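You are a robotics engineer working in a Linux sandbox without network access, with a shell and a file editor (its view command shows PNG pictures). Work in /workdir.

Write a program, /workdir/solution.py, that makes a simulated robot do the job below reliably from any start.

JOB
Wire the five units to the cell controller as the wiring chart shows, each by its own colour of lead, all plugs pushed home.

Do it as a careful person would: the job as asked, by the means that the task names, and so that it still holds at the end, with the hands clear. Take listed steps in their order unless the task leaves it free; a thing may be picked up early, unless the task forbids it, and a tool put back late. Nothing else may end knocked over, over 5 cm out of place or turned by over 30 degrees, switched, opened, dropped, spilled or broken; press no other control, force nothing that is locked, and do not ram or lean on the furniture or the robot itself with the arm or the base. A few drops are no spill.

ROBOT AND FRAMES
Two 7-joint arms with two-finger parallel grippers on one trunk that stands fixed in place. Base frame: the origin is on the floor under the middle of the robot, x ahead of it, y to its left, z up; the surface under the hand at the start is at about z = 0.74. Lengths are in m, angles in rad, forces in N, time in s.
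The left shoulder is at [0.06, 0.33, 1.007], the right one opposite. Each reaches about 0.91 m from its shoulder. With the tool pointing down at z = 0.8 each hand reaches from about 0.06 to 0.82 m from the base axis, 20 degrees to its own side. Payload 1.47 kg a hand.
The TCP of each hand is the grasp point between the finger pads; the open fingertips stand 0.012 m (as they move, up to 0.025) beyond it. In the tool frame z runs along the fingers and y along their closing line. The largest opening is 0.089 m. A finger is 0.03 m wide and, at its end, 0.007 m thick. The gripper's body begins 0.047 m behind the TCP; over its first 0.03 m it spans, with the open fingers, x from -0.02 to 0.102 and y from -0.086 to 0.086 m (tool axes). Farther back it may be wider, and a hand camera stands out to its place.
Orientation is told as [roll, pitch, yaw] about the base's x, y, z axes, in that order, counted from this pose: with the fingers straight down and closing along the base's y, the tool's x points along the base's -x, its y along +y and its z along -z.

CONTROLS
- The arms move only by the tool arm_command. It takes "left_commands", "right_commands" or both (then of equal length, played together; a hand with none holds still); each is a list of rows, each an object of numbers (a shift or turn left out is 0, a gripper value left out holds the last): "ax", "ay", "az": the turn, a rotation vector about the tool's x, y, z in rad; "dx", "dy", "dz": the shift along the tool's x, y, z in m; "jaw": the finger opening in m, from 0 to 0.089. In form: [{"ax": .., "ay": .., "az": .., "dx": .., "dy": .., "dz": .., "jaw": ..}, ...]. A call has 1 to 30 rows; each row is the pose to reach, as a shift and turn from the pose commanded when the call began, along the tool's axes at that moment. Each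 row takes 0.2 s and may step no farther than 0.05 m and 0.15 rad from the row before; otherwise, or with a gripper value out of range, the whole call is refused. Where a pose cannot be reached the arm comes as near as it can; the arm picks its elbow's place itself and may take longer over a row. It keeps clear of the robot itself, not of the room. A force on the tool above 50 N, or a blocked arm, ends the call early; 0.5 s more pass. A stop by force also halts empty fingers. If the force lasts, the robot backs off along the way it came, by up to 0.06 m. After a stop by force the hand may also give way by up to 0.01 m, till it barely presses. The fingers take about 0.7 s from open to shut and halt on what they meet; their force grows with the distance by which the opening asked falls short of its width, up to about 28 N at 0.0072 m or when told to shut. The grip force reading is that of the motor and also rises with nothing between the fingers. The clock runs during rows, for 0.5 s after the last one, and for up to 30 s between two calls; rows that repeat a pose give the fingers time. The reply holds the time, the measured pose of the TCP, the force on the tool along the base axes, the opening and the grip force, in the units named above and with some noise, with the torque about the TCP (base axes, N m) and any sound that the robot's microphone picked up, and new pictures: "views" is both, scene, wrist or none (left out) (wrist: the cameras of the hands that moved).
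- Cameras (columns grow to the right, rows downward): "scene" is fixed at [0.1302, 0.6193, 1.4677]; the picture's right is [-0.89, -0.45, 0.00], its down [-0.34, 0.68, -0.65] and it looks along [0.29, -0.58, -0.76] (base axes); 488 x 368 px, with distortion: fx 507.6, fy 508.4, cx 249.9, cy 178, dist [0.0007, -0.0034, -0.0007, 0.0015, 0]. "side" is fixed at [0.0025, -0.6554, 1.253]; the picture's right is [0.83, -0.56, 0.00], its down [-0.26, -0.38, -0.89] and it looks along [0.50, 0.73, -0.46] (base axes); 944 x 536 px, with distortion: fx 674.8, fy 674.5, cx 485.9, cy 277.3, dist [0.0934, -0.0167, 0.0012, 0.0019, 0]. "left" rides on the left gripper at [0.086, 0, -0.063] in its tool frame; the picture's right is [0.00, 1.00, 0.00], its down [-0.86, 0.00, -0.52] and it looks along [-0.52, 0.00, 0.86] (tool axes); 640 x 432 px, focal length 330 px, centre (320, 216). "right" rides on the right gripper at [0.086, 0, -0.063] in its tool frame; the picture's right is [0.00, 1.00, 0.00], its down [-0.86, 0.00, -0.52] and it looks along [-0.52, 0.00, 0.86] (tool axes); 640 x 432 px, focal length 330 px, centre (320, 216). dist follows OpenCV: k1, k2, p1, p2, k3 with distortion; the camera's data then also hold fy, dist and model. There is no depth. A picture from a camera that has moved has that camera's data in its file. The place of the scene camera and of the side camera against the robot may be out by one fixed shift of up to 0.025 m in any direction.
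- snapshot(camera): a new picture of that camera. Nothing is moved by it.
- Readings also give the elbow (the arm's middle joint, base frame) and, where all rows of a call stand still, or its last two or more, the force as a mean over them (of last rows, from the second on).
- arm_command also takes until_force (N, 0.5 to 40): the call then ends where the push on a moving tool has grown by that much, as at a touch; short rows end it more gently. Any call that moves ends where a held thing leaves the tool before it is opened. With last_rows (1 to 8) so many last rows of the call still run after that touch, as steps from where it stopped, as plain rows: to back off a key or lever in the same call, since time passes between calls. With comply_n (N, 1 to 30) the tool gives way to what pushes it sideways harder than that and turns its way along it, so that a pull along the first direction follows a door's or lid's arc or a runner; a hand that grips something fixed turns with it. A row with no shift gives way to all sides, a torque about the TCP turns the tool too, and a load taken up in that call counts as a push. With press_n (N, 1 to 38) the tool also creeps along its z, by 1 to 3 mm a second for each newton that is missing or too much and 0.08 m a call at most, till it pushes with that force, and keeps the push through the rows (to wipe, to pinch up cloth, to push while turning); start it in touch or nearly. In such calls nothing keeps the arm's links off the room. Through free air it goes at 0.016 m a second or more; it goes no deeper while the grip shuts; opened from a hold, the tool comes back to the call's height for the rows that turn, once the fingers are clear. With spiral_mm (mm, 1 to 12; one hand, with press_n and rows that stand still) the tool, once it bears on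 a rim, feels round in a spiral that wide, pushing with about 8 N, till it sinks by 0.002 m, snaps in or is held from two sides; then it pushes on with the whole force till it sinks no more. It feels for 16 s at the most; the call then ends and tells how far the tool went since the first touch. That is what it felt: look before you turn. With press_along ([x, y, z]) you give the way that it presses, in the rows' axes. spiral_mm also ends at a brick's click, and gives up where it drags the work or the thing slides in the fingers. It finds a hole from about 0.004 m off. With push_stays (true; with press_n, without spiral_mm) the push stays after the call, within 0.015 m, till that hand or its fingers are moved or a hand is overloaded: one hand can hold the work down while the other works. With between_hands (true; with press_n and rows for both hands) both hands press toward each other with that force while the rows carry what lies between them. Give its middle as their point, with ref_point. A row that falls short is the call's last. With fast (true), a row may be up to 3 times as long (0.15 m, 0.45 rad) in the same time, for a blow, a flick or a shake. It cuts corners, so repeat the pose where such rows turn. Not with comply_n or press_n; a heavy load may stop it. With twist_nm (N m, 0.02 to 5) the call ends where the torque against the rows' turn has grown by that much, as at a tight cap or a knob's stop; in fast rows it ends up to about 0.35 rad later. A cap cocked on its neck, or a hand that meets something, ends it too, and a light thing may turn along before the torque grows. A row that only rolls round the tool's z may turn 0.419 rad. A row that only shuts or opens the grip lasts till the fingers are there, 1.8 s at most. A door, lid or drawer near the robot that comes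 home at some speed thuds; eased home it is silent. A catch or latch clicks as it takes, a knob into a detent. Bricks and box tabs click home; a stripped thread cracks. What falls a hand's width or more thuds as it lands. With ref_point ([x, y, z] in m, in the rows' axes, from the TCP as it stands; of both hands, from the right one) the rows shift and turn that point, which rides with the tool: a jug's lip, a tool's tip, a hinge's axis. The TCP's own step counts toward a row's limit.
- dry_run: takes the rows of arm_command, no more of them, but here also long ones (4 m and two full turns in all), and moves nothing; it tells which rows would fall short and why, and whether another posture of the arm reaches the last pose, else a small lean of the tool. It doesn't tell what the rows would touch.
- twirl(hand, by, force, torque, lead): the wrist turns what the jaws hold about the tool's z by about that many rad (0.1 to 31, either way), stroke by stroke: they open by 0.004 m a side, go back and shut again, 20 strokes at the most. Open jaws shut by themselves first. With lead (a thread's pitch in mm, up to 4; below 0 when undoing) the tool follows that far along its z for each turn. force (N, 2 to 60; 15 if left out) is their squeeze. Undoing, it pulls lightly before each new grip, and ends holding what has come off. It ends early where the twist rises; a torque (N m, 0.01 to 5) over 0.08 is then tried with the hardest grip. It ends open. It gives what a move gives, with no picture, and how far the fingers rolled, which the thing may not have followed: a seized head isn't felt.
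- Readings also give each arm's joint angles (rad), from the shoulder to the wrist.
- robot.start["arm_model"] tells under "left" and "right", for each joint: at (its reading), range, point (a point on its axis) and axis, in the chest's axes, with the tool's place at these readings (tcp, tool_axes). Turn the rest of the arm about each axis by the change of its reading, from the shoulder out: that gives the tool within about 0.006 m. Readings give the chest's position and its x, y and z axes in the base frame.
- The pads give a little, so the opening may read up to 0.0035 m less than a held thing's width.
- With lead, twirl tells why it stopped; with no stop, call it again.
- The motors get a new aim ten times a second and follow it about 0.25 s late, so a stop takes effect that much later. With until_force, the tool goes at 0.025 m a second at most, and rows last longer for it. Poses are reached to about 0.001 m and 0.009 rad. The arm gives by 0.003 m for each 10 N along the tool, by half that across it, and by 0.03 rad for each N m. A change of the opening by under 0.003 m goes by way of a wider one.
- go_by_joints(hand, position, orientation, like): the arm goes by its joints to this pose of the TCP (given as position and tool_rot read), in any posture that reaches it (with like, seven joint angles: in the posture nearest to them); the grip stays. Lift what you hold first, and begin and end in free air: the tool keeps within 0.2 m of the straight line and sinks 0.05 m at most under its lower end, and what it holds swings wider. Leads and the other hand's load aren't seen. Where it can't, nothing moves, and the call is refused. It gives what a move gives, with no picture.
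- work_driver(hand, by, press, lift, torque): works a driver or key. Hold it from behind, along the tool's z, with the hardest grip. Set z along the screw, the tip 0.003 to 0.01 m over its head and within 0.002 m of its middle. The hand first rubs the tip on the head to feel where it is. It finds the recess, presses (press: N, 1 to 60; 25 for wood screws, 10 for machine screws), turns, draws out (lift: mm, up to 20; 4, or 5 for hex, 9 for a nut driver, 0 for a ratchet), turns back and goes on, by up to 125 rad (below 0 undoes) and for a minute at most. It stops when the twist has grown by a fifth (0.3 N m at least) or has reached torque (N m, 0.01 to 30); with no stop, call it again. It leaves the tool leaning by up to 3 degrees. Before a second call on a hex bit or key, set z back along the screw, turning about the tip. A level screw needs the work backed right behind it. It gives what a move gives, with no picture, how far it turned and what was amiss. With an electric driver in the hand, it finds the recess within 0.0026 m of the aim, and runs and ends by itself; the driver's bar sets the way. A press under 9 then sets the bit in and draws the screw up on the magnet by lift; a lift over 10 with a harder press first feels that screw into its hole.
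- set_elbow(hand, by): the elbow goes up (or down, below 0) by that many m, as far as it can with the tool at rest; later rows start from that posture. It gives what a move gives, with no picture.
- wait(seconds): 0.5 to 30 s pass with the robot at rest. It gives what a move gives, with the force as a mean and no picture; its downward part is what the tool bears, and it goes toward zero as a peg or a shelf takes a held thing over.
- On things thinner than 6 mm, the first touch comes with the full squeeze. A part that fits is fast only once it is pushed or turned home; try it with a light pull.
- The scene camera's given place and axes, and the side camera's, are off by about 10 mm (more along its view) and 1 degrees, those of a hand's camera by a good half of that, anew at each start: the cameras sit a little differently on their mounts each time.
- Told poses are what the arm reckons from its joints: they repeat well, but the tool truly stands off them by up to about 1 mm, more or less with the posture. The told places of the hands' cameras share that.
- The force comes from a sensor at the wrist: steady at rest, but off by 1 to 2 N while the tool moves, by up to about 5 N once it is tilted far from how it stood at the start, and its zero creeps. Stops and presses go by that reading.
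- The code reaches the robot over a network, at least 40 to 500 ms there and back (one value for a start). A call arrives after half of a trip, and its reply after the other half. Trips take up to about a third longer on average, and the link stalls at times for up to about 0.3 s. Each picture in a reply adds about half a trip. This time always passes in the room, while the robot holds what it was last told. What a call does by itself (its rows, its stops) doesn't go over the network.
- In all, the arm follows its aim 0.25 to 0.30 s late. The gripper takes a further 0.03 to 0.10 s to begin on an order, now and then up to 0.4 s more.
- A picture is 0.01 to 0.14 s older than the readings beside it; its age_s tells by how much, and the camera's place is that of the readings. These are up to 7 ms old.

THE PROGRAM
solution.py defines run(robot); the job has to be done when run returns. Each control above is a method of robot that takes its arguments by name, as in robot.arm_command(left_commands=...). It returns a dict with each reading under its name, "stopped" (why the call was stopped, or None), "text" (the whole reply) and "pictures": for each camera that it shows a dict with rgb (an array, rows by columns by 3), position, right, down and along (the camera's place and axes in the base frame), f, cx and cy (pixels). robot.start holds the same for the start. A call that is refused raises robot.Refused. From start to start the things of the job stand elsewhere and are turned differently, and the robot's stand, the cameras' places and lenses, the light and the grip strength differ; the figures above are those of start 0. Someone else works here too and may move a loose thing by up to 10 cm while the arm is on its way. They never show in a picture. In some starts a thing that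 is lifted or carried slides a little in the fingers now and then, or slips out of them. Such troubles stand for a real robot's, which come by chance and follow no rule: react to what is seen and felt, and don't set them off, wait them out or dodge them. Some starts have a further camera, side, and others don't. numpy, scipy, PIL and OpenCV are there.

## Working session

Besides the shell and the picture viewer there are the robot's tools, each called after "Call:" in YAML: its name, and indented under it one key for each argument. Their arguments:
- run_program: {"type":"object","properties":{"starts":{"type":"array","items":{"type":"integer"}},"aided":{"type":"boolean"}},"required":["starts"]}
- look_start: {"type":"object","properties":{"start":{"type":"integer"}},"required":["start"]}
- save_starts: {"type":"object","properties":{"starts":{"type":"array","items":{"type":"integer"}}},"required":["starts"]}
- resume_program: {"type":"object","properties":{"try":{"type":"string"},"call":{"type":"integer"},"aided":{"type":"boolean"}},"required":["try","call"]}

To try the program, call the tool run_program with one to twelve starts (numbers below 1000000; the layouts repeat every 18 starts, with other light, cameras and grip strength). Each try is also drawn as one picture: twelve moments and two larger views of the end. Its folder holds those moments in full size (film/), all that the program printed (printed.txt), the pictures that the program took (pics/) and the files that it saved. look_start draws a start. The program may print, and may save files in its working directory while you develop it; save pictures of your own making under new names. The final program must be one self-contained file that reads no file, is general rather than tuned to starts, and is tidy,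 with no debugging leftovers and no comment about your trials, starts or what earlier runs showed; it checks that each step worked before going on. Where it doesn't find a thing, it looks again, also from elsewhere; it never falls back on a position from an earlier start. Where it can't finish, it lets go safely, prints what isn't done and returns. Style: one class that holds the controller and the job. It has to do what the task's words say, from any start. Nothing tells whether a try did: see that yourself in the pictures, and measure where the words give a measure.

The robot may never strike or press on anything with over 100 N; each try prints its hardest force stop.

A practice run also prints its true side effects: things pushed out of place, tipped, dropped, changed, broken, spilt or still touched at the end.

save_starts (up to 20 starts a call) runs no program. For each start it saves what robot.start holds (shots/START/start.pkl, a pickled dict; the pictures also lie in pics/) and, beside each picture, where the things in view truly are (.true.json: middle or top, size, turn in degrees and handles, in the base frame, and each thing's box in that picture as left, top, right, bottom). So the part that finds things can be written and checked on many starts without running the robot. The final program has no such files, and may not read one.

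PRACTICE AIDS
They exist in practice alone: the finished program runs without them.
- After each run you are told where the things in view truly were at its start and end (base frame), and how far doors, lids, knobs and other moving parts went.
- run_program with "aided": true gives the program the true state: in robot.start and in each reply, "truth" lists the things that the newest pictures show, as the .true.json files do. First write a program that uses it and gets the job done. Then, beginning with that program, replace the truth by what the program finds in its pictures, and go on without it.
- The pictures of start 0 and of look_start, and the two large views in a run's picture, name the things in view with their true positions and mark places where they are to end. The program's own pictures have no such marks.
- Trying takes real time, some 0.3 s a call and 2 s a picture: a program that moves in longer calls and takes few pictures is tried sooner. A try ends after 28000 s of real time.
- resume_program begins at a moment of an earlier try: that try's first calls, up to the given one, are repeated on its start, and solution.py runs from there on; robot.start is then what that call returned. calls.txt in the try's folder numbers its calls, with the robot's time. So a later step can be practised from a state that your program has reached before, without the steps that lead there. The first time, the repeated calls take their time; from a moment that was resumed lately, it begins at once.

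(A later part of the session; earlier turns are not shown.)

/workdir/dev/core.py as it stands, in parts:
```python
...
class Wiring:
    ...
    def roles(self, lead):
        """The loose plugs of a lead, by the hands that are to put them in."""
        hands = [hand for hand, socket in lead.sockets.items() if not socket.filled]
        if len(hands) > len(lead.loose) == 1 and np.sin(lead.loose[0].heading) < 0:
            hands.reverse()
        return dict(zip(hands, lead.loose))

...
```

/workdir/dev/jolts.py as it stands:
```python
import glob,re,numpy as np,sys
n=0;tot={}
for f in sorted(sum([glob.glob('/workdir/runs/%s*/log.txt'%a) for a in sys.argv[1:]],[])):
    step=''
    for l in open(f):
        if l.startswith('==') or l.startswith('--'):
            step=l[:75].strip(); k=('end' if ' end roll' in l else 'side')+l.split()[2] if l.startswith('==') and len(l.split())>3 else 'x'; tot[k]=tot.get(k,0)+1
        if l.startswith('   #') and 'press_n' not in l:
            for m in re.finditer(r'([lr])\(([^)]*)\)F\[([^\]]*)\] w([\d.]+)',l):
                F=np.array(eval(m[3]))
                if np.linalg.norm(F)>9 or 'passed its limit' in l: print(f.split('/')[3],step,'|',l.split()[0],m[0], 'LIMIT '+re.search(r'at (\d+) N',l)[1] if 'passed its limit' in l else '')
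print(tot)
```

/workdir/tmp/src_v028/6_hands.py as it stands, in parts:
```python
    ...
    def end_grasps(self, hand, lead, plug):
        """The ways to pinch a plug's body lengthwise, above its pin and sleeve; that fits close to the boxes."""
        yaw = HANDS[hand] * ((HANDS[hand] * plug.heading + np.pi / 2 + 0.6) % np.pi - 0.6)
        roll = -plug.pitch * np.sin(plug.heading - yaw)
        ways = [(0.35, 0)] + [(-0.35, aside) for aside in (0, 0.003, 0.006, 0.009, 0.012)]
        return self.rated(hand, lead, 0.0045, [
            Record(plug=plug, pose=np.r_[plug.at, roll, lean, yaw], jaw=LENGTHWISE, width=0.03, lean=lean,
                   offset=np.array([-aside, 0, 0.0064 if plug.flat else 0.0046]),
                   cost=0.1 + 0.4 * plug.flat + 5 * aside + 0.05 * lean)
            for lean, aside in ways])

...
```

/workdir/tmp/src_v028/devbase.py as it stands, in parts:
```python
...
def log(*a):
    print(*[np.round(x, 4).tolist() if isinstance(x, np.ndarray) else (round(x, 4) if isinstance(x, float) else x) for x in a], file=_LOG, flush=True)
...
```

```bash
cd /workdir && ls runs | cut -c1-3 | uniq -c | tr '\n' ' '; python3 dev/jolts.py 01 02 | cut -c1-260; grep -n "def plug_solids" -A22 src/1_vision.py
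```

```text
      1 002       1 003       6 004       1 005       1 006       1 007       4 008       2 009       6 011       2 012       2 013       6 014       2 015       1 016       1 017      12 018       6 019      12 020      12 021       4 022      12 023       4 024       1 025      12 026       1 027      12 028 011_start0 == t813 shift red left roll 0 cost 0.45 [('r(23,-162', '111'), ('r(86,95,1' | #430 l(0.2865 0.5778 0.8091|0.00 0.01 1.74)F[1.5, -9.0, 0.1] w0.0149 
011_start0 == t813 shift red left roll 0 cost 0.45 [('r(23,-162', '111'), ('r(86,95,1' | #431 l(0.2853 0.5830 0.8091|-0.00 0.01 1.74)F[1.3, -10.6, 0.1] w0.0149 
011_start0 == t813 shift red left roll 0 cost 0.45 [('r(23,-162', '111'), ('r(86,95,1' | #432 l(0.2856 0.5856 0.8094|0.00 0.01 1.74)F[1.5, -11.2, -0.2] w0.0149 
011_start0 == t813 shift red left roll 0 cost 0.45 [('r(23,-162', '111'), ('r(86,95,1' | #433 l(0.2849 0.5865 0.7714|0.00 0.00 1.74)F[2.2, -11.8, 1.0] w0.0149 
026_start8109 == t464 shift red left end roll -0 lean 0.35 cost 0.12 r(179,156,7 h99 p0) | #293 l(0.2846 0.1298 0.7726|0.00 0.35 0.16)F[6.5, -27.2, -1.9] w0.0308 
026_start8109 == t464 shift red left end roll -0 lean 0.35 cost 0.12 r(179,156,7 h99 p0) | #294 l(0.2999 0.1130 0.7836|-0.14 0.29 0.07)F[-3.3, 0.4, -2.4] w0.0293 LIMIT 125
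028_start9012 == t783 shift blue left end roll -0 lean 0.35 cost 0.52 b(243,330,7 h89 p0) | #403 l(0.2152 0.3014 0.7538|0.00 0.35 -0.01)F[0.1, 0.2, -0.2] w0.0300 LIMIT 50
{'sideshift': 290, 'sidewire': 337, 'sidew(33,-168,7': 2, 'sider(21,-303,7': 2, 'sider(30,-302,7': 1, 'sider(43,-301,7': 1, 'sideg(33,378,7': 1, 'sider(24,-264,7': 2, 'sider(36,-265,7': 1, 'sideg(15,-50,7': 1, 'sider(8,121,7': 1, 'sideg(33,379,7': 1, 'sideg(15
10:def plug_solids(flat):
11-    """Corner points of a plug's body and sleeve, and of the room that its pin and cable take up."""
12-    corners = np.array([(x, y, z) for x in (-1, 1) for y in (-1, 1) for z in (-1, 1)])
13-    body = np.vstack([corners * (PLUG_HALF - 0.0012 * (1 - axis)) for axis in np.eye(3)])
14-    sleeve = np.vstack([ring(-0.015, 0.0045), ring(-0.0255, 0.003)])
15-    pin = corners * ([0.0075, 0.007, 0.005] if flat else [0.006, 0.004, 0.004]) + [0.0215, 0, 0]
16-    cable = np.vstack([ring(-0.024, 0.0045), ring(-0.045, 0.016)])
17-    return body, sleeve, pin, cable
18-
19-
20-def outside(view, solid, pixels):
21-    """How many pixels these pixels lie outside the outline of a convex solid."""
22-    outline = project(view, solid)
23-    outline = outline[cv2.convexHull(outline.astype(np.float32), returnPoints=False)[:, 0]]
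24-    edges = np.roll(outline, -1, 0) - outline
25-    normals = edges[:, ::-1] * [1, -1] / (np.linalg.norm(edges, axis=1, keepdims=True) + 1e-9)
26-    return (pixels @ normals.T - (outline * normals).sum(1)).max(1)
27-
28-
29-def placed_solids(flat, pose):
30-    """A plug's solids at [x, y, z, roll, pitch, heading]."""
31-    axes = turn(*pose[3:])
32-    return [pose[:3] + solid @ axes.T for solid in plug_solids(flat)]
```

```bash
cd /workdir && cat src/1_vision.py | head -60; cat src/exp9.py src/exp7.py | head -90
```

```text
# ----------------------------------------------------------------------- plugs

def ring(x, radius):
    """Points round the x axis."""
    angles = np.arange(8) * np.pi / 4
    return np.c_[np.full(8, x), radius * np.cos(angles), radius * np.sin(angles)]


@functools.lru_cache(None)
def plug_solids(flat):
    """Corner points of a plug's body and sleeve, and of the room that its pin and cable take up."""
    corners = np.array([(x, y, z) for x in (-1, 1) for y in (-1, 1) for z in (-1, 1)])
    body = np.vstack([corners * (PLUG_HALF - 0.0012 * (1 - axis)) for axis in np.eye(3)])
    sleeve = np.vstack([ring(-0.015, 0.0045), ring(-0.0255, 0.003)])
    pin = corners * ([0.0075, 0.007, 0.005] if flat else [0.006, 0.004, 0.004]) + [0.0215, 0, 0]
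    cable = np.vstack([ring(-0.024, 0.0045), ring(-0.045, 0.016)])
    return body, sleeve, pin, cable


def outside(view, solid, pixels):
    """How many pixels these pixels lie outside the outline of a convex solid."""
    outline = project(view, solid)
    outline = outline[cv2.convexHull(outline.astype(np.float32), returnPoints=False)[:, 0]]
    edges = np.roll(outline, -1, 0) - outline
    normals = edges[:, ::-1] * [1, -1] / (np.linalg.norm(edges, axis=1, keepdims=True) + 1e-9)
    return (pixels @ normals.T - (outline * normals).sum(1)).max(1)


def placed_solids(flat, pose):
    """A plug's solids at [x, y, z, roll, pitch, heading]."""
    axes = turn(*pose[3:])
    return [pose[:3] + solid @ axes.T for solid in plug_solids(flat)]


def plug_patch(view, colour, flat, pose):
    """The pixels of a view that tell about a plug near that pose, and how much of its colour they hold."""
    body, sleeve, pin, cable = placed_solids(flat, pose)
    distance = (pose[:3] - view.at) @ view.axes[:, 2]
    if distance < 0.06 or not in_frame(view, project(view, pose[:3])):
        return None
    margin = 0.004 * view.f / distance + 1
    outline = project(view, np.vstack([body, sleeve]))
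    low, high = (outline.min(0) - margin).astype(int), (outline.max(0) + margin).astype(int) + 1
    pixels = np.mgrid[low[0]:high[0], low[1]:high[1]].reshape(2, -1).T
    pixels = pixels[in_frame(view, pixels)]
    from_body = outside(view, body, pixels)
    near = np.minimum(from_body, outside(view, sleeve, pixels)) < margin
    unsure = outside(view, cable, pixels) < 0
    if colour == "white":
        unsure |= outside(view, pin, pixels) < 1
    known = view.known[colour][pixels[:, 1], pixels[:, 0]]
    if known[from_body < 0].mean() < 0.3:
        return None
    pixels = pixels[near & known & ~(unsure & (from_body > -1))]
    return Record(view=view, pixels=pixels, cover=view.cover[colour][pixels[:, 1], pixels[:, 0]],
                  shown=known[from_body < 0].mean())


def fit_plug(views, colour, flat, guess, spread):
    """Fit a plug's outline to views. The spread tells how far each number of its pose may be off."""
def run(robot):
    d = DevBase(robot)
    h='left'
    d.view(h); robot.snapshot(camera='scene')
    try: robot.snapshot(camera='side')
    except Exception as e: log(e)
    d.state=d.robot.wait(seconds=0.5)
    for k in range(4):
        d.move({h:shifted(d.aim[h],-0.002,0.012,0)},touch=3,step=0.02)
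        d.view(h)
        log([ (t['name'],t['centre']) for t in d.robot.last_truth or [] if 'red' in t['name']])
    d.save()
class Dev(DevBase):
    def fmt(s,c,at,h,t): return '%s(%.0f,%.0f,%.0f h%.0f p%.0f)'%(c[0],(s.face-at[0])*1000,(at[1]-s.middle)*1000,(at[2]-TABLE)*1000,(np.degrees(h)+180)%360-180,t)
    def tshow(s,views,c=None):
        L=[]
        for v in views:
            for t in v.truth or []:
                if 'plug' in t['name'] and c in(None,t['name'].split()[0]) and all(q['name']!=t['name'] or np.linalg.norm(np.subtract(q['centre'],t['centre']))>0.008 for q in L): L.append(t)
        if L: log('  TRUTH',' '.join(s.fmt(t['name'],t['centre'],np.radians(t['yaw']+90),t['tilt']-90) for t in sorted(L,key=lambda t:(t['name'],-t['centre'][1]))))
    def survey(s):
        s.tag='survey'; r=super().survey(); log('  SOCKETS',len(s.sockets),s.face,s.middle,len(r)); return r
    def read_chart(s,v):
        s.tag='chart'; super().read_chart(v); log('  CHART',[(l.colour,[[k is q for q in s.sockets].index(True) for k in l.sockets.values()]) for l in s.leads])
    def look(s,*a):
        s.tag='look'; V=super().look(*a); s.tshow(V)
        log('  FOUND',' '.join(s.fmt(p.colour,p.at,p.heading,np.degrees(p.pitch))+'%.2f'%p.match for l in sorted(s.leads,key=lambda l:l.colour) for p in sorted(l.loose,key=lambda p:-p.at[1])),'filled',''.join(str(int(k.filled)) for k in s.sockets),'over',[a[0]+b[0] for a,b in sorted(s.crossings)],'views',len(V))
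        log('  SEATS',' '.join('-' if not k.filled else 'None' if not k.plug else '%.1f'%((seat(k)[0]-k.plug.at[0])*1000) for k in s.sockets))
        return V
    def next_step(s):
        st=super().next_step()
        if st and st.func.__name__=='push_again': log('== t%.0f'%s.robot.t,'push',st.args[0].colour,st.args[1])
        elif st:
            a=st.args
            log('== t%.0f'%s.robot.t,st.func.__name__,a[0].colour,' '.join('%s %s roll %.0f lean %.2f cost %.2f %s'%(h,'end' if g.jaw>0.03 else 'side',np.degrees(g.pose[3]),g.lean,g.cost,s.fmt(g.plug.colour,g.plug.at,g.plug.heading,0)) for h,g in a[1].items()),'to %s %.2f'%(s.fmt('>',a[2].at,a[2].angles[2],0),a[2].cost) if len(a)>2 else '')
        else: log('== t%.0f end'%s.robot.t)
        return st
    def second_look(s,h,g):
        s.tag='above'; p=g.pose.copy(); r=super().second_look(h,g)
        log('  SECOND',h,r and ((g.pose-p)[:3]*1000).round(1).tolist() or None); return r
    def take(s,h,g):
        r=super().take(h,g); log('  TAKE',h,r,s.state[h+'_gripper_width'],g.offset); return r
    def put_back(s,*a):
        log('  PUTBACK'); return super().put_back(*a)
    def feel(s,g,f,**o):
        r=super().feel(g,f,**o)
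        if not r and s.held and not o: log('  BLOCKED',list(g),f,[s.holds(h) for h in g])
        return r
    def push_in(s,h,k,sp):
        if False:
            s.tag='pre'; v=s.view(h); s.tshow([v],s.held[h].plug.colour); log('  socket',((k.at-[s.face,s.middle,TABLE])*1000).round(1))
        r=super().push_in(h,k,sp); log('  INSERT',h,r); return r
def restore(s, done):
    s.mount={'left': np.array([0.003233579702898614, -0.0012978108860328547, 0.0032969721588166894, 0.002441908000628099, -0.007073716361805283, -0.007780311804074846]), 'right': np.array([0.00112573110414998, 0.0015343810162405489, 0.005160002491795213, 0.004368522555021533, 0.0023461892033501915, -0.009511688980552234])}
    P=[([0.45372, 0.26952, 0.77976], np.True_), ([0.4539, 0.18445, 0.7799], np.False_), ([0.45428, 0.09139, 0.77993], np.True_), ([0.45461, 0.04521, 0.77987], np.False_), ([0.45474, -0.00087, 0.77992], np.False_), ([0.45498, -0.04699, 0.77992], np.False_), ([0.45505, -0.0931, 0.77999], np.False_), ([0.45543, -0.17622, 0.78003], np.False_), ([0.45569, -0.25133, 0.78016], np.False_), ([0.45614, -0.32647, 0.7801], np.False_)]
    s.sockets=[Record(at=np.array(a),flat=f,filled=False,snapped=False,proud=False,least_gap=0.0005,pushes=0,is_port=2<=i<=6) for i,(a,f) in enumerate(P)]
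    s.face,s.middle=0.4549,-0.0285
    for c,ks in [('blue', [0, 2]), ('green', [3, 7]), ('yellow', [1, 4]), ('white', [5, 9]), ('red', [6, 8])]:
        s.leads.append(Record(colour=c,sockets=dict(zip(HANDS,[s.sockets[k] for k in ks])),flat=s.sockets[ks[0]].flat,earlier=[],snagged=False,setbacks=0,shifts=dict.fromkeys(HANDS,0)))
        for k in ks: s.sockets[k].filled=s.sockets[k].snapped=c[0] in done
class Res(Dev):
    def work(s):
        restore(s,DONE)
        s.look()
        for _ in range(STEPS):
            st=s.next_step()
            if not st: break
            st(); s.look()
DONE='bgyw'; STEPS=3
def run(robot):
    d = Res(robot)
    try: d.run()
    except Exception:
        import traceback; log(traceback.format_exc()); print('CRASH')
    finally: d.save()
```

```bash
cd /workdir && python3 - <<'E'
import glob,re
n=0
for f in sorted(glob.glob('runs/0[12]*/log.txt')):
    L=open(f).read().split('\n'); step=''
    for i,l in enumerate(L):
        if l.startswith('=='): step=l
        if 'TAKE' in l and ' end roll' in step:
            n+=1
            if 'blue' in step or 'False' in l:
                print(f.split('/')[1],step[3:80]); print('    ',L[i-2][:90]); print('    ',L[i-1][:90],l)
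print(n)
E
```

```text
018_start2007 t123 shift white right end roll 0 lean -0.35 cost 0.11 w(9,-305,7 h-78 p0) to
        #81 t136.6 r(0.4366 -0.3352 0.7886|-0.01 -0.35 0.21)F[-5.6, -1.1, 0.8] w0.0403 J1.2,-0.
        #82 t137.7 r(0.4369 -0.3357 0.7861|-0.01 -0.35 0.21)F[-4.7, -0.8, 0.6] w0.0403 J1.2,-1.   TAKE right False 0.0403 [-0.006, 0.0, 0.0046]
018_start2015 t305 shift green left end roll -0 lean 0.35 cost 0.12 g(48,324,7 h90 p0) to >
        #158 t324.4 l(0.4606 0.3468 0.7658|-0.00 0.35 0.02)F[0.0, 0.1, 0.1] w0.0400 J2.0,-1.0,-
        #159 t325.9 l(0.4609 0.3465 0.7629|-0.00 0.35 0.02)F[-0.1, 0.1, 0.4] w0.0400 J2.0,-1.0,   TAKE left False 0.04 [0.0, 0.0, 0.0046]
022_start3023 t131 shift white left end roll -0 lean -0.35 cost 0.14 w(17,223,7 h67 p0) to 
        #86 t150.3 l(0.4827 0.2509 0.7588|0.00 -0.35 -0.42)F[-0.7, 0.5, 0.2] w0.0400 J1.8,-0.8,
        #87 t151.3 l(0.4828 0.2511 0.7584|0.00 -0.35 -0.41)F[0.2, 0.2, -0.3] w0.0400 J1.8,-0.8,   TAKE left False 0.04 [-0.006, 0.0, 0.0046]
022_start3023 t163 shift white left end roll -0 lean -0.35 cost 0.49 w(16,223,7 h67 p0) to 
        #107 t180.6 l(0.4828 0.2506 0.7641|0.00 -0.35 -0.41)F[-0.5, 0.2, 0.0] w0.0396 J1.7,-0.8
        #108 t181.7 l(0.4832 0.2513 0.7631|0.00 -0.35 -0.41)F[-0.8, 0.2, 0.4] w0.0396 J1.7,-0.8   TAKE left False 0.0396 [-0.006, 0.0, 0.0046]
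026_start8101 t765 shift blue left end roll -0 lean -0.35 cost 0.54 b(175,-70,7 h87 p0) to 
        #440 t784.3 l(0.2686 -0.0990 0.7496|0.00 -0.35 -0.05)F[0.2, 0.4, -0.2] w0.0401 J1.8,0.4
        #441 t785.9 l(0.2691 -0.0988 0.7503|-0.00 -0.35 -0.05)F[1.1, 1.0, 1.5] w0.0299 J1.8,0.4   TAKE left True 0.0299 [-0.012, 0.0, 0.0061]
026_start8102 t602 shift blue left end roll -0 lean 0.35 cost 0.52 b(103,197,7 h91 p0) to >
        #363 t621.4 l(0.4543 0.1682 0.7540|0.00 0.35 0.02)F[-0.1, 0.0, 0.6] w0.0399 J2.4,-0.9,-
        #364 t622.6 l(0.4544 0.1686 0.7547|0.01 0.35 0.02)F[0.6, 0.4, 2.2] w0.0300 J2.4,-0.9,-1   TAKE left True 0.03 [0.0, 0.0, 0.0064]
026_start8102 t1093 shift blue right end roll 7 lean -0.35 cost 1.08 b(106,-19,11 h-119 p0)
        #669 t1110.7 r(0.4468 -0.0467 0.7575|0.12 -0.36 -0.55)F[0.8, 0.1, 2.9] w0.0405 J1.5,0.4
        #670 t1112.2 r(0.4464 -0.0471 0.7563|0.11 -0.35 -0.55)F[-0.5, 0.1, 1.0] w0.0000 J1.5,0.   TAKE right False 0.0 [0.0, 0.0, 0.0064]
026_start8102 t1949 shift blue right end roll -20 lean -0.35 cost 1.08 b(128,-40,14 h-89 p0
        #1192 t1967.1 r(0.4252 -0.0669 0.7598|-0.35 -0.35 0.10)F[0.0, 0.6, 1.8] w0.0396 J1.6,0.
        #1193 t1968.6 r(0.4253 -0.0665 0.7589|-0.35 -0.35 0.11)F[-1.1, 0.9, 1.3] w0.0000 J1.6,0   TAKE right False 0.0 [0.0, 0.0, 0.0064]
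026_start8103 t1244 shift green left end roll 0 lean -0.35 cost 1.22 g(57,-23,7 h-27 p0) to
        #739 t1262.3 l(0.4446 -0.1042 0.7558|-0.01 -0.35 0.97)F[-0.9, 0.3, 2.9] w0.0396 J1.1,0.
        #740 t1263.6 l(0.4438 -0.1034 0.7555|0.00 -0.35 0.97)F[0.0, -0.2, 3.0] w0.0400 J1.1,0.7   TAKE left False 0.04 [-0.006, 0.0, 0.0046]
026_start8103 t1440 shift green left end roll 0 lean -0.35 cost 1.67 g(58,-23,7 h-27 p0) to
        #861 t1462.7 l(0.4426 -0.1048 0.7568|-0.00 -0.35 0.94)F[-0.2, 0.1, 3.3] w0.0396 J1.2,0.
        #862 t1464.0 l(0.4428 -0.1045 0.7551|-0.00 -0.35 0.94)F[-0.1, 0.1, 4.7] w0.0400 J1.2,0.   TAKE left False 0.04 [-0.006, 0.0, 0.0046]
028_start9012 t783 shift blue left end roll -0 lean 0.35 cost 0.52 b(243,330,7 h89 p0) to >
        #402 t802.5 l(0.2153 0.3016 0.7529|0.00 0.35 -0.01)F[0.0, 0.1, 0.0] w0.0396 J1.1,-0.6,-
        #403 t803.8 l(0.2152 0.3014 0.7538|0.00 0.35 -0.01)F[0.1, 0.2, -0.2] w0.0300 J1.0,-0.6,   TAKE left True 0.03 [0.0, 0.0, 0.0053]
103
```

```bash
cd /workdir && cat src/exp8.py | sed -n 40,80p; cat src/4_chart.py src/3_survey.py; grep -v '^   #' runs/028_start9005/log.txt | cut -c1-260 | head -40
```

```text
        r=super().push_in(h,k,sp); log('  INSERT',h,r); return r
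class Scramble(Dev):
    def __init__(s,robot):
        super().__init__(robot)
        s.rng=np.random.default_rng(int(np.asarray(robot.start['pictures']['scene']['rgb'],np.int64).sum()))
        s.scrambled=False
    def relay(s,lead):
        plugs=s.roles(lead)
        grasps={h:b for h,p in plugs.items() for b in s.side_grasps(h,lead,p)[:1]}
        if len(grasps)<2 or max(g.cost for g in grasps.values())>0.3: return False
        ob=s.obstacles(lead); span=np.linalg.norm(plugs['left'].at-plugs['right'].at)
        for _ in range(300):
            c=np.array([s.face-s.rng.uniform(0.04,0.21),s.middle+s.rng.uniform(-0.11,0.16)]); a=np.pi/2+s.rng.uniform(-0.25,0.25)
            P={h:np.r_[c+k*span/2*np.array([np.cos(a),np.sin(a)]),TABLE+PLUG_HALF[2]] for h,k in HANDS.items()}
            A={h:(0,0,outward(h,a+(np.pi if k<0 else 0))) for h,k in HANDS.items()}
            if all(s.face-0.24<p[0] and s.box_gap(np.r_[p,A[h]],CROSSWISE)>0.004 and clearance(ob.plugs,p)>0.016 and s.wrist_gap(h,p,A[h])>0.01 and p[0]<s.face-0.02 for h,p in P.items()): break
        else: return False
        log('-- relay',lead.colour,[s.fmt('>',p,0,0) for p in P.values()])
        if s.pick_up(grasps,{h:np.r_[P[h],A[h]] for h in HANDS}):
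            if s.feel({h:shifted(backed(s.aim[h],0.05),y=-0.005*k) for h,k in HANDS.items()},4):
                s.feel({h:s.bringing(h,P[h]+0.05*UP,A[h]) for h in HANDS},4)
            for h in HANDS: s.set_down(h)
        return True
    def next_step(s):
        if not s.scrambled:
            n=0
            for i in s.rng.permutation(5):
                if n<3 and s.relay(s.leads[i]): n+=1; s.look()
            s.scrambled=True; s.misses=[]; log('-- scrambled t%.0f'%s.robot.t); print('scrambled')
        return super().next_step()
def run(robot):
    d = Scramble(robot)
    try: d.run()
    except Exception:
        import traceback; log(traceback.format_exc()); print('CRASH')
    finally: d.save()
    def read_chart(self, views):
        """Pair ports and units as the chart says. Its rows run through the ports from left to right."""
        ports = [socket for socket in self.sockets if socket.is_port]
        units = [socket for socket in self.sockets if not socket.is_port]
        if len(ports) != len(units):
            raise RuntimeError("the controller was not told from the units")
        near = np.array([self.face + 0.24, self.middle, TABLE + 0.11])
        for offset in (0.0, 0.06, -0.06, None):
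            names = np.array([unit_name(views, unit) for unit in units])
            readings = []
            for colours, words in itertools.chain(*[chart_readings(view, near) for view in views]):
                likeness = words @ names.T
                pairs = linear_sum_assignment(likeness, maximize=True)
                readings.append((likeness[pairs].min(), colours, pairs[1]))
            least, colours, picks = max(readings, key=lambda reading: reading[0], default=(0, [], []))
            if least > 0.5:
                break
            if offset is None:
                raise RuntimeError("the wiring chart could not be read")
            views = views + self.views_from(CHART_LOOKS, (self.face, self.middle + offset))
        for colour, port, pick in zip(colours, ports, picks):
            ends = sorted([port, units[pick]], key=lambda socket: -socket.at[1])
            self.leads.append(Record(colour=colour, sockets=dict(zip(HANDS, ends)), flat=port.flat,
                                     earlier=[], setbacks=0, snagged=False, shifts=dict.fromkeys(HANDS, 0)))

    # ------------------------------------------------------------------ survey

    def survey(self):
        """Find the sockets, and with their help how the cameras sit on their mounts."""
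        views = self.views_from(OVERVIEWS)
        sightings = [socket for view in views for socket in find_sockets(view)]
        for offset in (0.0, 0.03, -0.03):
            seen = np.array([cast(socket.view, socket.pixel, 2, SOCKET_Z) for socket in sightings])
            if len(seen) < 3:
                near = self.views_from(OVERVIEWS, (offset - 0.04, offset))
            else:
                middle = (seen[:, 1].min() + seen[:, 1].max()) / 2
                near = self.views_from(CLOSE_UPS, (np.median(seen[:, 0]), middle + offset))
            views += near
            sightings += [socket for view in near for socket in find_sockets(view)]
            for hands in (["left"], ["right"], HANDS):
                self.adjust(views, [socket for socket in sightings if socket.view.hand in hands])
            if len(self.sockets) == 2 * len(TONES):
                places = np.array([socket.at for socket in self.sockets])
                self.face, self.middle = np.median(places[:, 0]), places[[0, -1], 1].mean()
                for socket in self.sockets:
                    socket.is_port = (np.abs(places[:, 1] - socket.at[1]) < 0.06).sum() > 1
                return views
        raise RuntimeError(f"{len(self.sockets)} sockets were found")

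    def adjust(self, views, sightings):
        """Fit the sockets' places and the cameras' mounts to all sightings together."""
        groups = []
        for socket in sightings:
            socket.at = cast(socket.view, socket.pixel, 2, SOCKET_Z)
            gaps = [np.linalg.norm((socket.at - np.mean([seen.at for seen in group], 0)) * [0.4, 1, 1])
                    for group in groups]
            if gaps and min(gaps) < 0.022:
                groups[np.argmin(gaps)].append(socket)
            else:
                groups.append([socket])
        groups = sorted((group for group in groups if len(group) > 1), key=lambda group: -group[0].at[1])
        hands = sorted({socket.view.hand for socket in sightings})

        def misfit(values):
            mounts, places = values[:6 * len(hands)].reshape(-1, 6), values[6 * len(hands):].reshape(-1, 3)
            self.mount.update(zip(hands, mounts))
            for view in views:
                self.mounted(view, self.mount[view.hand])
            self.sockets = [Record(at=place, flat=np.mean([socket.flat for socket in group]) > 0.5,
                                   filled=False, snapped=False, proud=False, least_gap=0.0005, pushes=0)
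                            for group, place in zip(groups, places)]
            errors = [project(socket.view, place) - socket.pixel
                      for group, place in zip(groups, places) for socket in group]
            return np.r_[np.ravel(errors), np.ravel(mounts * [60, 60, 60, 30, 30, 30]), (places[:, 2] - SOCKET_Z) * 300]

        if groups:
            guess = np.r_[np.ravel([self.mount[hand] for hand in hands]), np.ravel([group[0].at for group in groups])]
            misfit(least_squares(misfit, guess, loss="soft_l1", f_scale=0.5).x)

  SOCKETS 10 0.4547 -0.0269 12
  CHART [('blue', [0, 2]), ('green', [3, 7]), ('yellow', [1, 4]), ('white', [5, 9]), ('red', [6, 8])]
  TRUTH b(201,158,7 h92 p0) b(179,-274,7 h-87 p0) g(59,348,7 h84 p0) g(159,-65,8 h-116 p-1) r(120,266,7 h80 p0) r(121,-159,7 h-95 p0) w(71,177,7 h95 p0) w(37,-251,7 h-85 p0) y(139,353,7 h82 p0) y(203,-72,7 h-102 p0)
  FOUND b(202,157,7 h93 p0)0.88 b(179,-272,7 h-87 p0)0.89 g(59,349,7 h83 p0)0.88 g(159,-64,7 h-116 p0)0.86 r(120,267,7 h80 p0)0.89 r(121,-159,7 h-96 p0)0.87 w(71,177,7 h95 p0)0.89 w(36,-252,7 h-85 p0)0.89 y(139,354,7 h82 p0)0.93 y(202,-71,7 h-102 p0)0.91 fille
  SEATS - - - - - - - - - -
== t51 shift white right end roll 0 lean -0.35 cost 0.08 w(36,-252,7 h-85 p0) to >(65,-250,7 h1 p0) 0.05
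  SECOND right [0.2, 0.2, 0.0]
  TAKE right True 0.03 [0.0, 0.0, 0.0043]
  TRUTH b(201,158,7 h92 p0) b(179,-274,7 h-87 p0) g(59,348,7 h84 p0) g(159,-65,8 h-116 p-1) r(120,266,7 h80 p0) r(121,-159,7 h-95 p0) w(71,177,7 h95 p0) w(66,-251,7 h-90 p0) y(139,353,7 h82 p0) y(203,-72,7 h-102 p0)
  FOUND b(202,158,7 h93 p0)0.88 b(179,-272,7 h-87 p0)0.89 g(59,349,7 h83 p0)0.88 g(159,-64,7 h-116 p0)0.86 r(120,267,7 h80 p0)0.89 r(121,-159,7 h-96 p0)0.87 w(71,178,7 h95 p0)0.90 w(65,-252,7 h-91 p0)0.88 y(139,354,7 h82 p0)0.92 y(202,-71,7 h-102 p0)0.91 fille
  SEATS - - - - - - - - - -
== t97 wire white left side roll 0 lean 0.00 cost 0.00 w(71,178,7 h95 p0) right side roll 0 lean 0.00 cost 0.00 w(65,-252,7 h-91 p0) 
  SECOND left [-0.3, 0.2, 0.0]
  SECOND right [0.3, -0.7, 0.0]
  TAKE left True 0.0152 [-0.004, 0.0, -0.0027]
  TAKE right True 0.0152 [-0.004, 0.0, -0.0025]
  INSERT left True
  INSERT right True
  TRUTH b(201,158,7 h92 p0) b(179,-274,7 h-87 p0) g(59,348,7 h84 p0) g(162,-67,8 h-117 p0) r(120,266,7 h80 p0) r(121,-159,7 h-95 p0) w(16,-19,41 h0 p-2) w(16,-298,41 h-1 p-3) y(139,353,7 h82 p0) y(203,-72,7 h-102 p0)
  FOUND b(202,158,7 h93 p0)0.87 b(179,-272,7 h-87 p0)0.89 g(59,349,7 h83 p0)0.88 g(161,-66,7 h-117 p0)0.86 r(120,267,7 h80 p0)0.89 r(121,-159,7 h-96 p0)0.87 y(139,354,7 h82 p0)0.92 y(202,-71,7 h-102 p0)0.90 filled 0000010001 over ['gr', 'yb'] views 6
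  SEATS - - - - - -0.3 - - - -0.8
== t191 shift green left side roll 0 lean 0.00 cost 0.00 g(59,349,7 h83 p0) to >(170,390,7 h91 p0) 0.29
  SECOND left [-0.1, -0.2, 0.0]
  TAKE left True 0.0152 [-0.004, 0.0, -0.0028]
  TRUTH b(201,158,7 h92 p0) b(179,-274,7 h-87 p0) g(170,389,9 h103 p-6) g(147,-34,8 h-101 p-1) r(150,269,7 h90 p0) r(121,-159,7 h-95 p0) w(16,-19,41 h0 p-2) w(16,-298,41 h-1 p-3) y(142,352,7 h70 p0) y(203,-72,7 h-102 p0)
  FOUND b(202,158,7 h93 p0)0.88 b(179,-272,7 h-87 p0)0.88 g(170,391,7 h105 p0)0.87 g(147,-33,7 h-101 p0)0.87 r(150,270,7 h91 p0)0.94 r(121,-159,7 h-96 p0)0.87 y(142,353,7 h70 p0)0.93 y(202,-71,7 h-102 p0)0.91 filled 0000010001 over ['gr', 'gy', 'yb'] views 6
  SEATS - - - - - -0.3 - - - -0.6
== t240 shift green left side roll 0 lean 0.00 cost 0.00 g(170,391,7 h105 p0) to >(200,470,7 h96 p0) 0.25
  SECOND left [-0.4, -0.2, 0.0]
  TAKE left True 0.0148 [-0.004, 0.0, -0.0031]
  TRUTH b(201,158,7 h92 p0) b(179,-274,7 h-87 p0) g(199,468,7 h96 p0) g(146,44,7 h-84 p0) r(149,269,7 h91 p0) r(121,-159,7 h-95 p0) w(16,-19,41 h0 p-2) w(16,-298,41 h-1 p-3) y(142,352,7 h70 p0) y(203,-72,7 h-102 p0)
  FOUND b(201,158,7 h93 p0)0.88 b(179,-272,7 h-87 p0)0.88 g(200,469,7 h96 p0)0.92 g(146,45,7 h-83 p0)0.86 r(150,270,7 h93 p0)0.93 r(121,-159,7 h-96 p0)0.87 y(142,353,7 h70 p0)0.92 y(202,-70,7 h-102 p0)0.91 filled 0000010001 over ['gy', 'yb'] views 6
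  SEATS - - - - - -0.2 - - - -0.5
== t288 shift red left side roll 0 lean 0.00 cost 0.00 r(150,270,7 h93 p0) to >(160,410,7 h94 p0) 0.12
  SECOND left [0.4, -0.2, 0.0]
  TAKE left True 0.0152 [-0.004, 0.0, -0.0011]
  TRUTH b(201,158,7 h92 p0) b(179,-274,7 h-87 p0) g(199,468,7 h96 p0) g(146,43,7 h-84 p0) r(160,410,10 h94 p-9) r(127,-17,7 h-85 p0) w(16,-19,41 h0 p-2) w(16,-298,41 h-1 p-2) y(143,352,7 h70 p0) y(203,-72,7 h-102 p0)
  FOUND b(202,158,7 h93 p0)0.88 b(179,-272,7 h-87 p0)0.88 g(200,469,7 h96 p0)0.92 g(146,45,7 h-85 p0)0.87 r(160,411,10 h94 p11)0.90 r(126,-16,7 h-85 p0)0.87 y(143,353,7 h70 p0)0.93 y(202,-70,7 h-102 p0)0.90 filled 0000010001 over ['gy', 'ry', 'yb'] views 6
  SEATS - - - - - -0.4 - - - -0.8
== t336 wire red left side roll 0 lean 0.00 cost 0.04 r(160,411,10 h94 p0) right side roll 0 lean 0.00 cost 0.00 r(126,-16,7 h-85 p0) 
```

```bash
cd /workdir && python3 - <<'E'
import re
p='src/6_hands.py'; s=open(p).read()
s=s.replace("0.0064 if plug.flat else 0.0046","0.0071 if plug.flat else 0.0046").replace("cost=0.1 + 0.4 * plug.flat + 5 * aside","cost=0.1 + 0.7 * plug.flat + 5 * aside")
open(p,'w').write(s)
p='src/exp8.py'; s=open(p).read()
s=s.replace("        plugs=s.roles(lead)\n        grasps={h:b","        plugs=s.roles(lead)\n        if any(lo==lead.colour for _,lo in s.crossings): return False\n        grasps={h:b")
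open(p,'w').write(s)
E
grep -n "0.0071\|0.7 \* plug.flat" src/6_hands.py; grep -n "lo==lead" src/exp8.py; ./build.sh exp8.py
```

```text
62:                   offset=np.array([-aside, 0, 0.0071 if plug.flat else 0.0046]),
63:                   cost=0.1 + 0.7 * plug.flat + 5 * aside + 0.05 * lean)
48:        if any(lo==lead.colour for _,lo in s.crossings): return False
1371 ../solution.py
```

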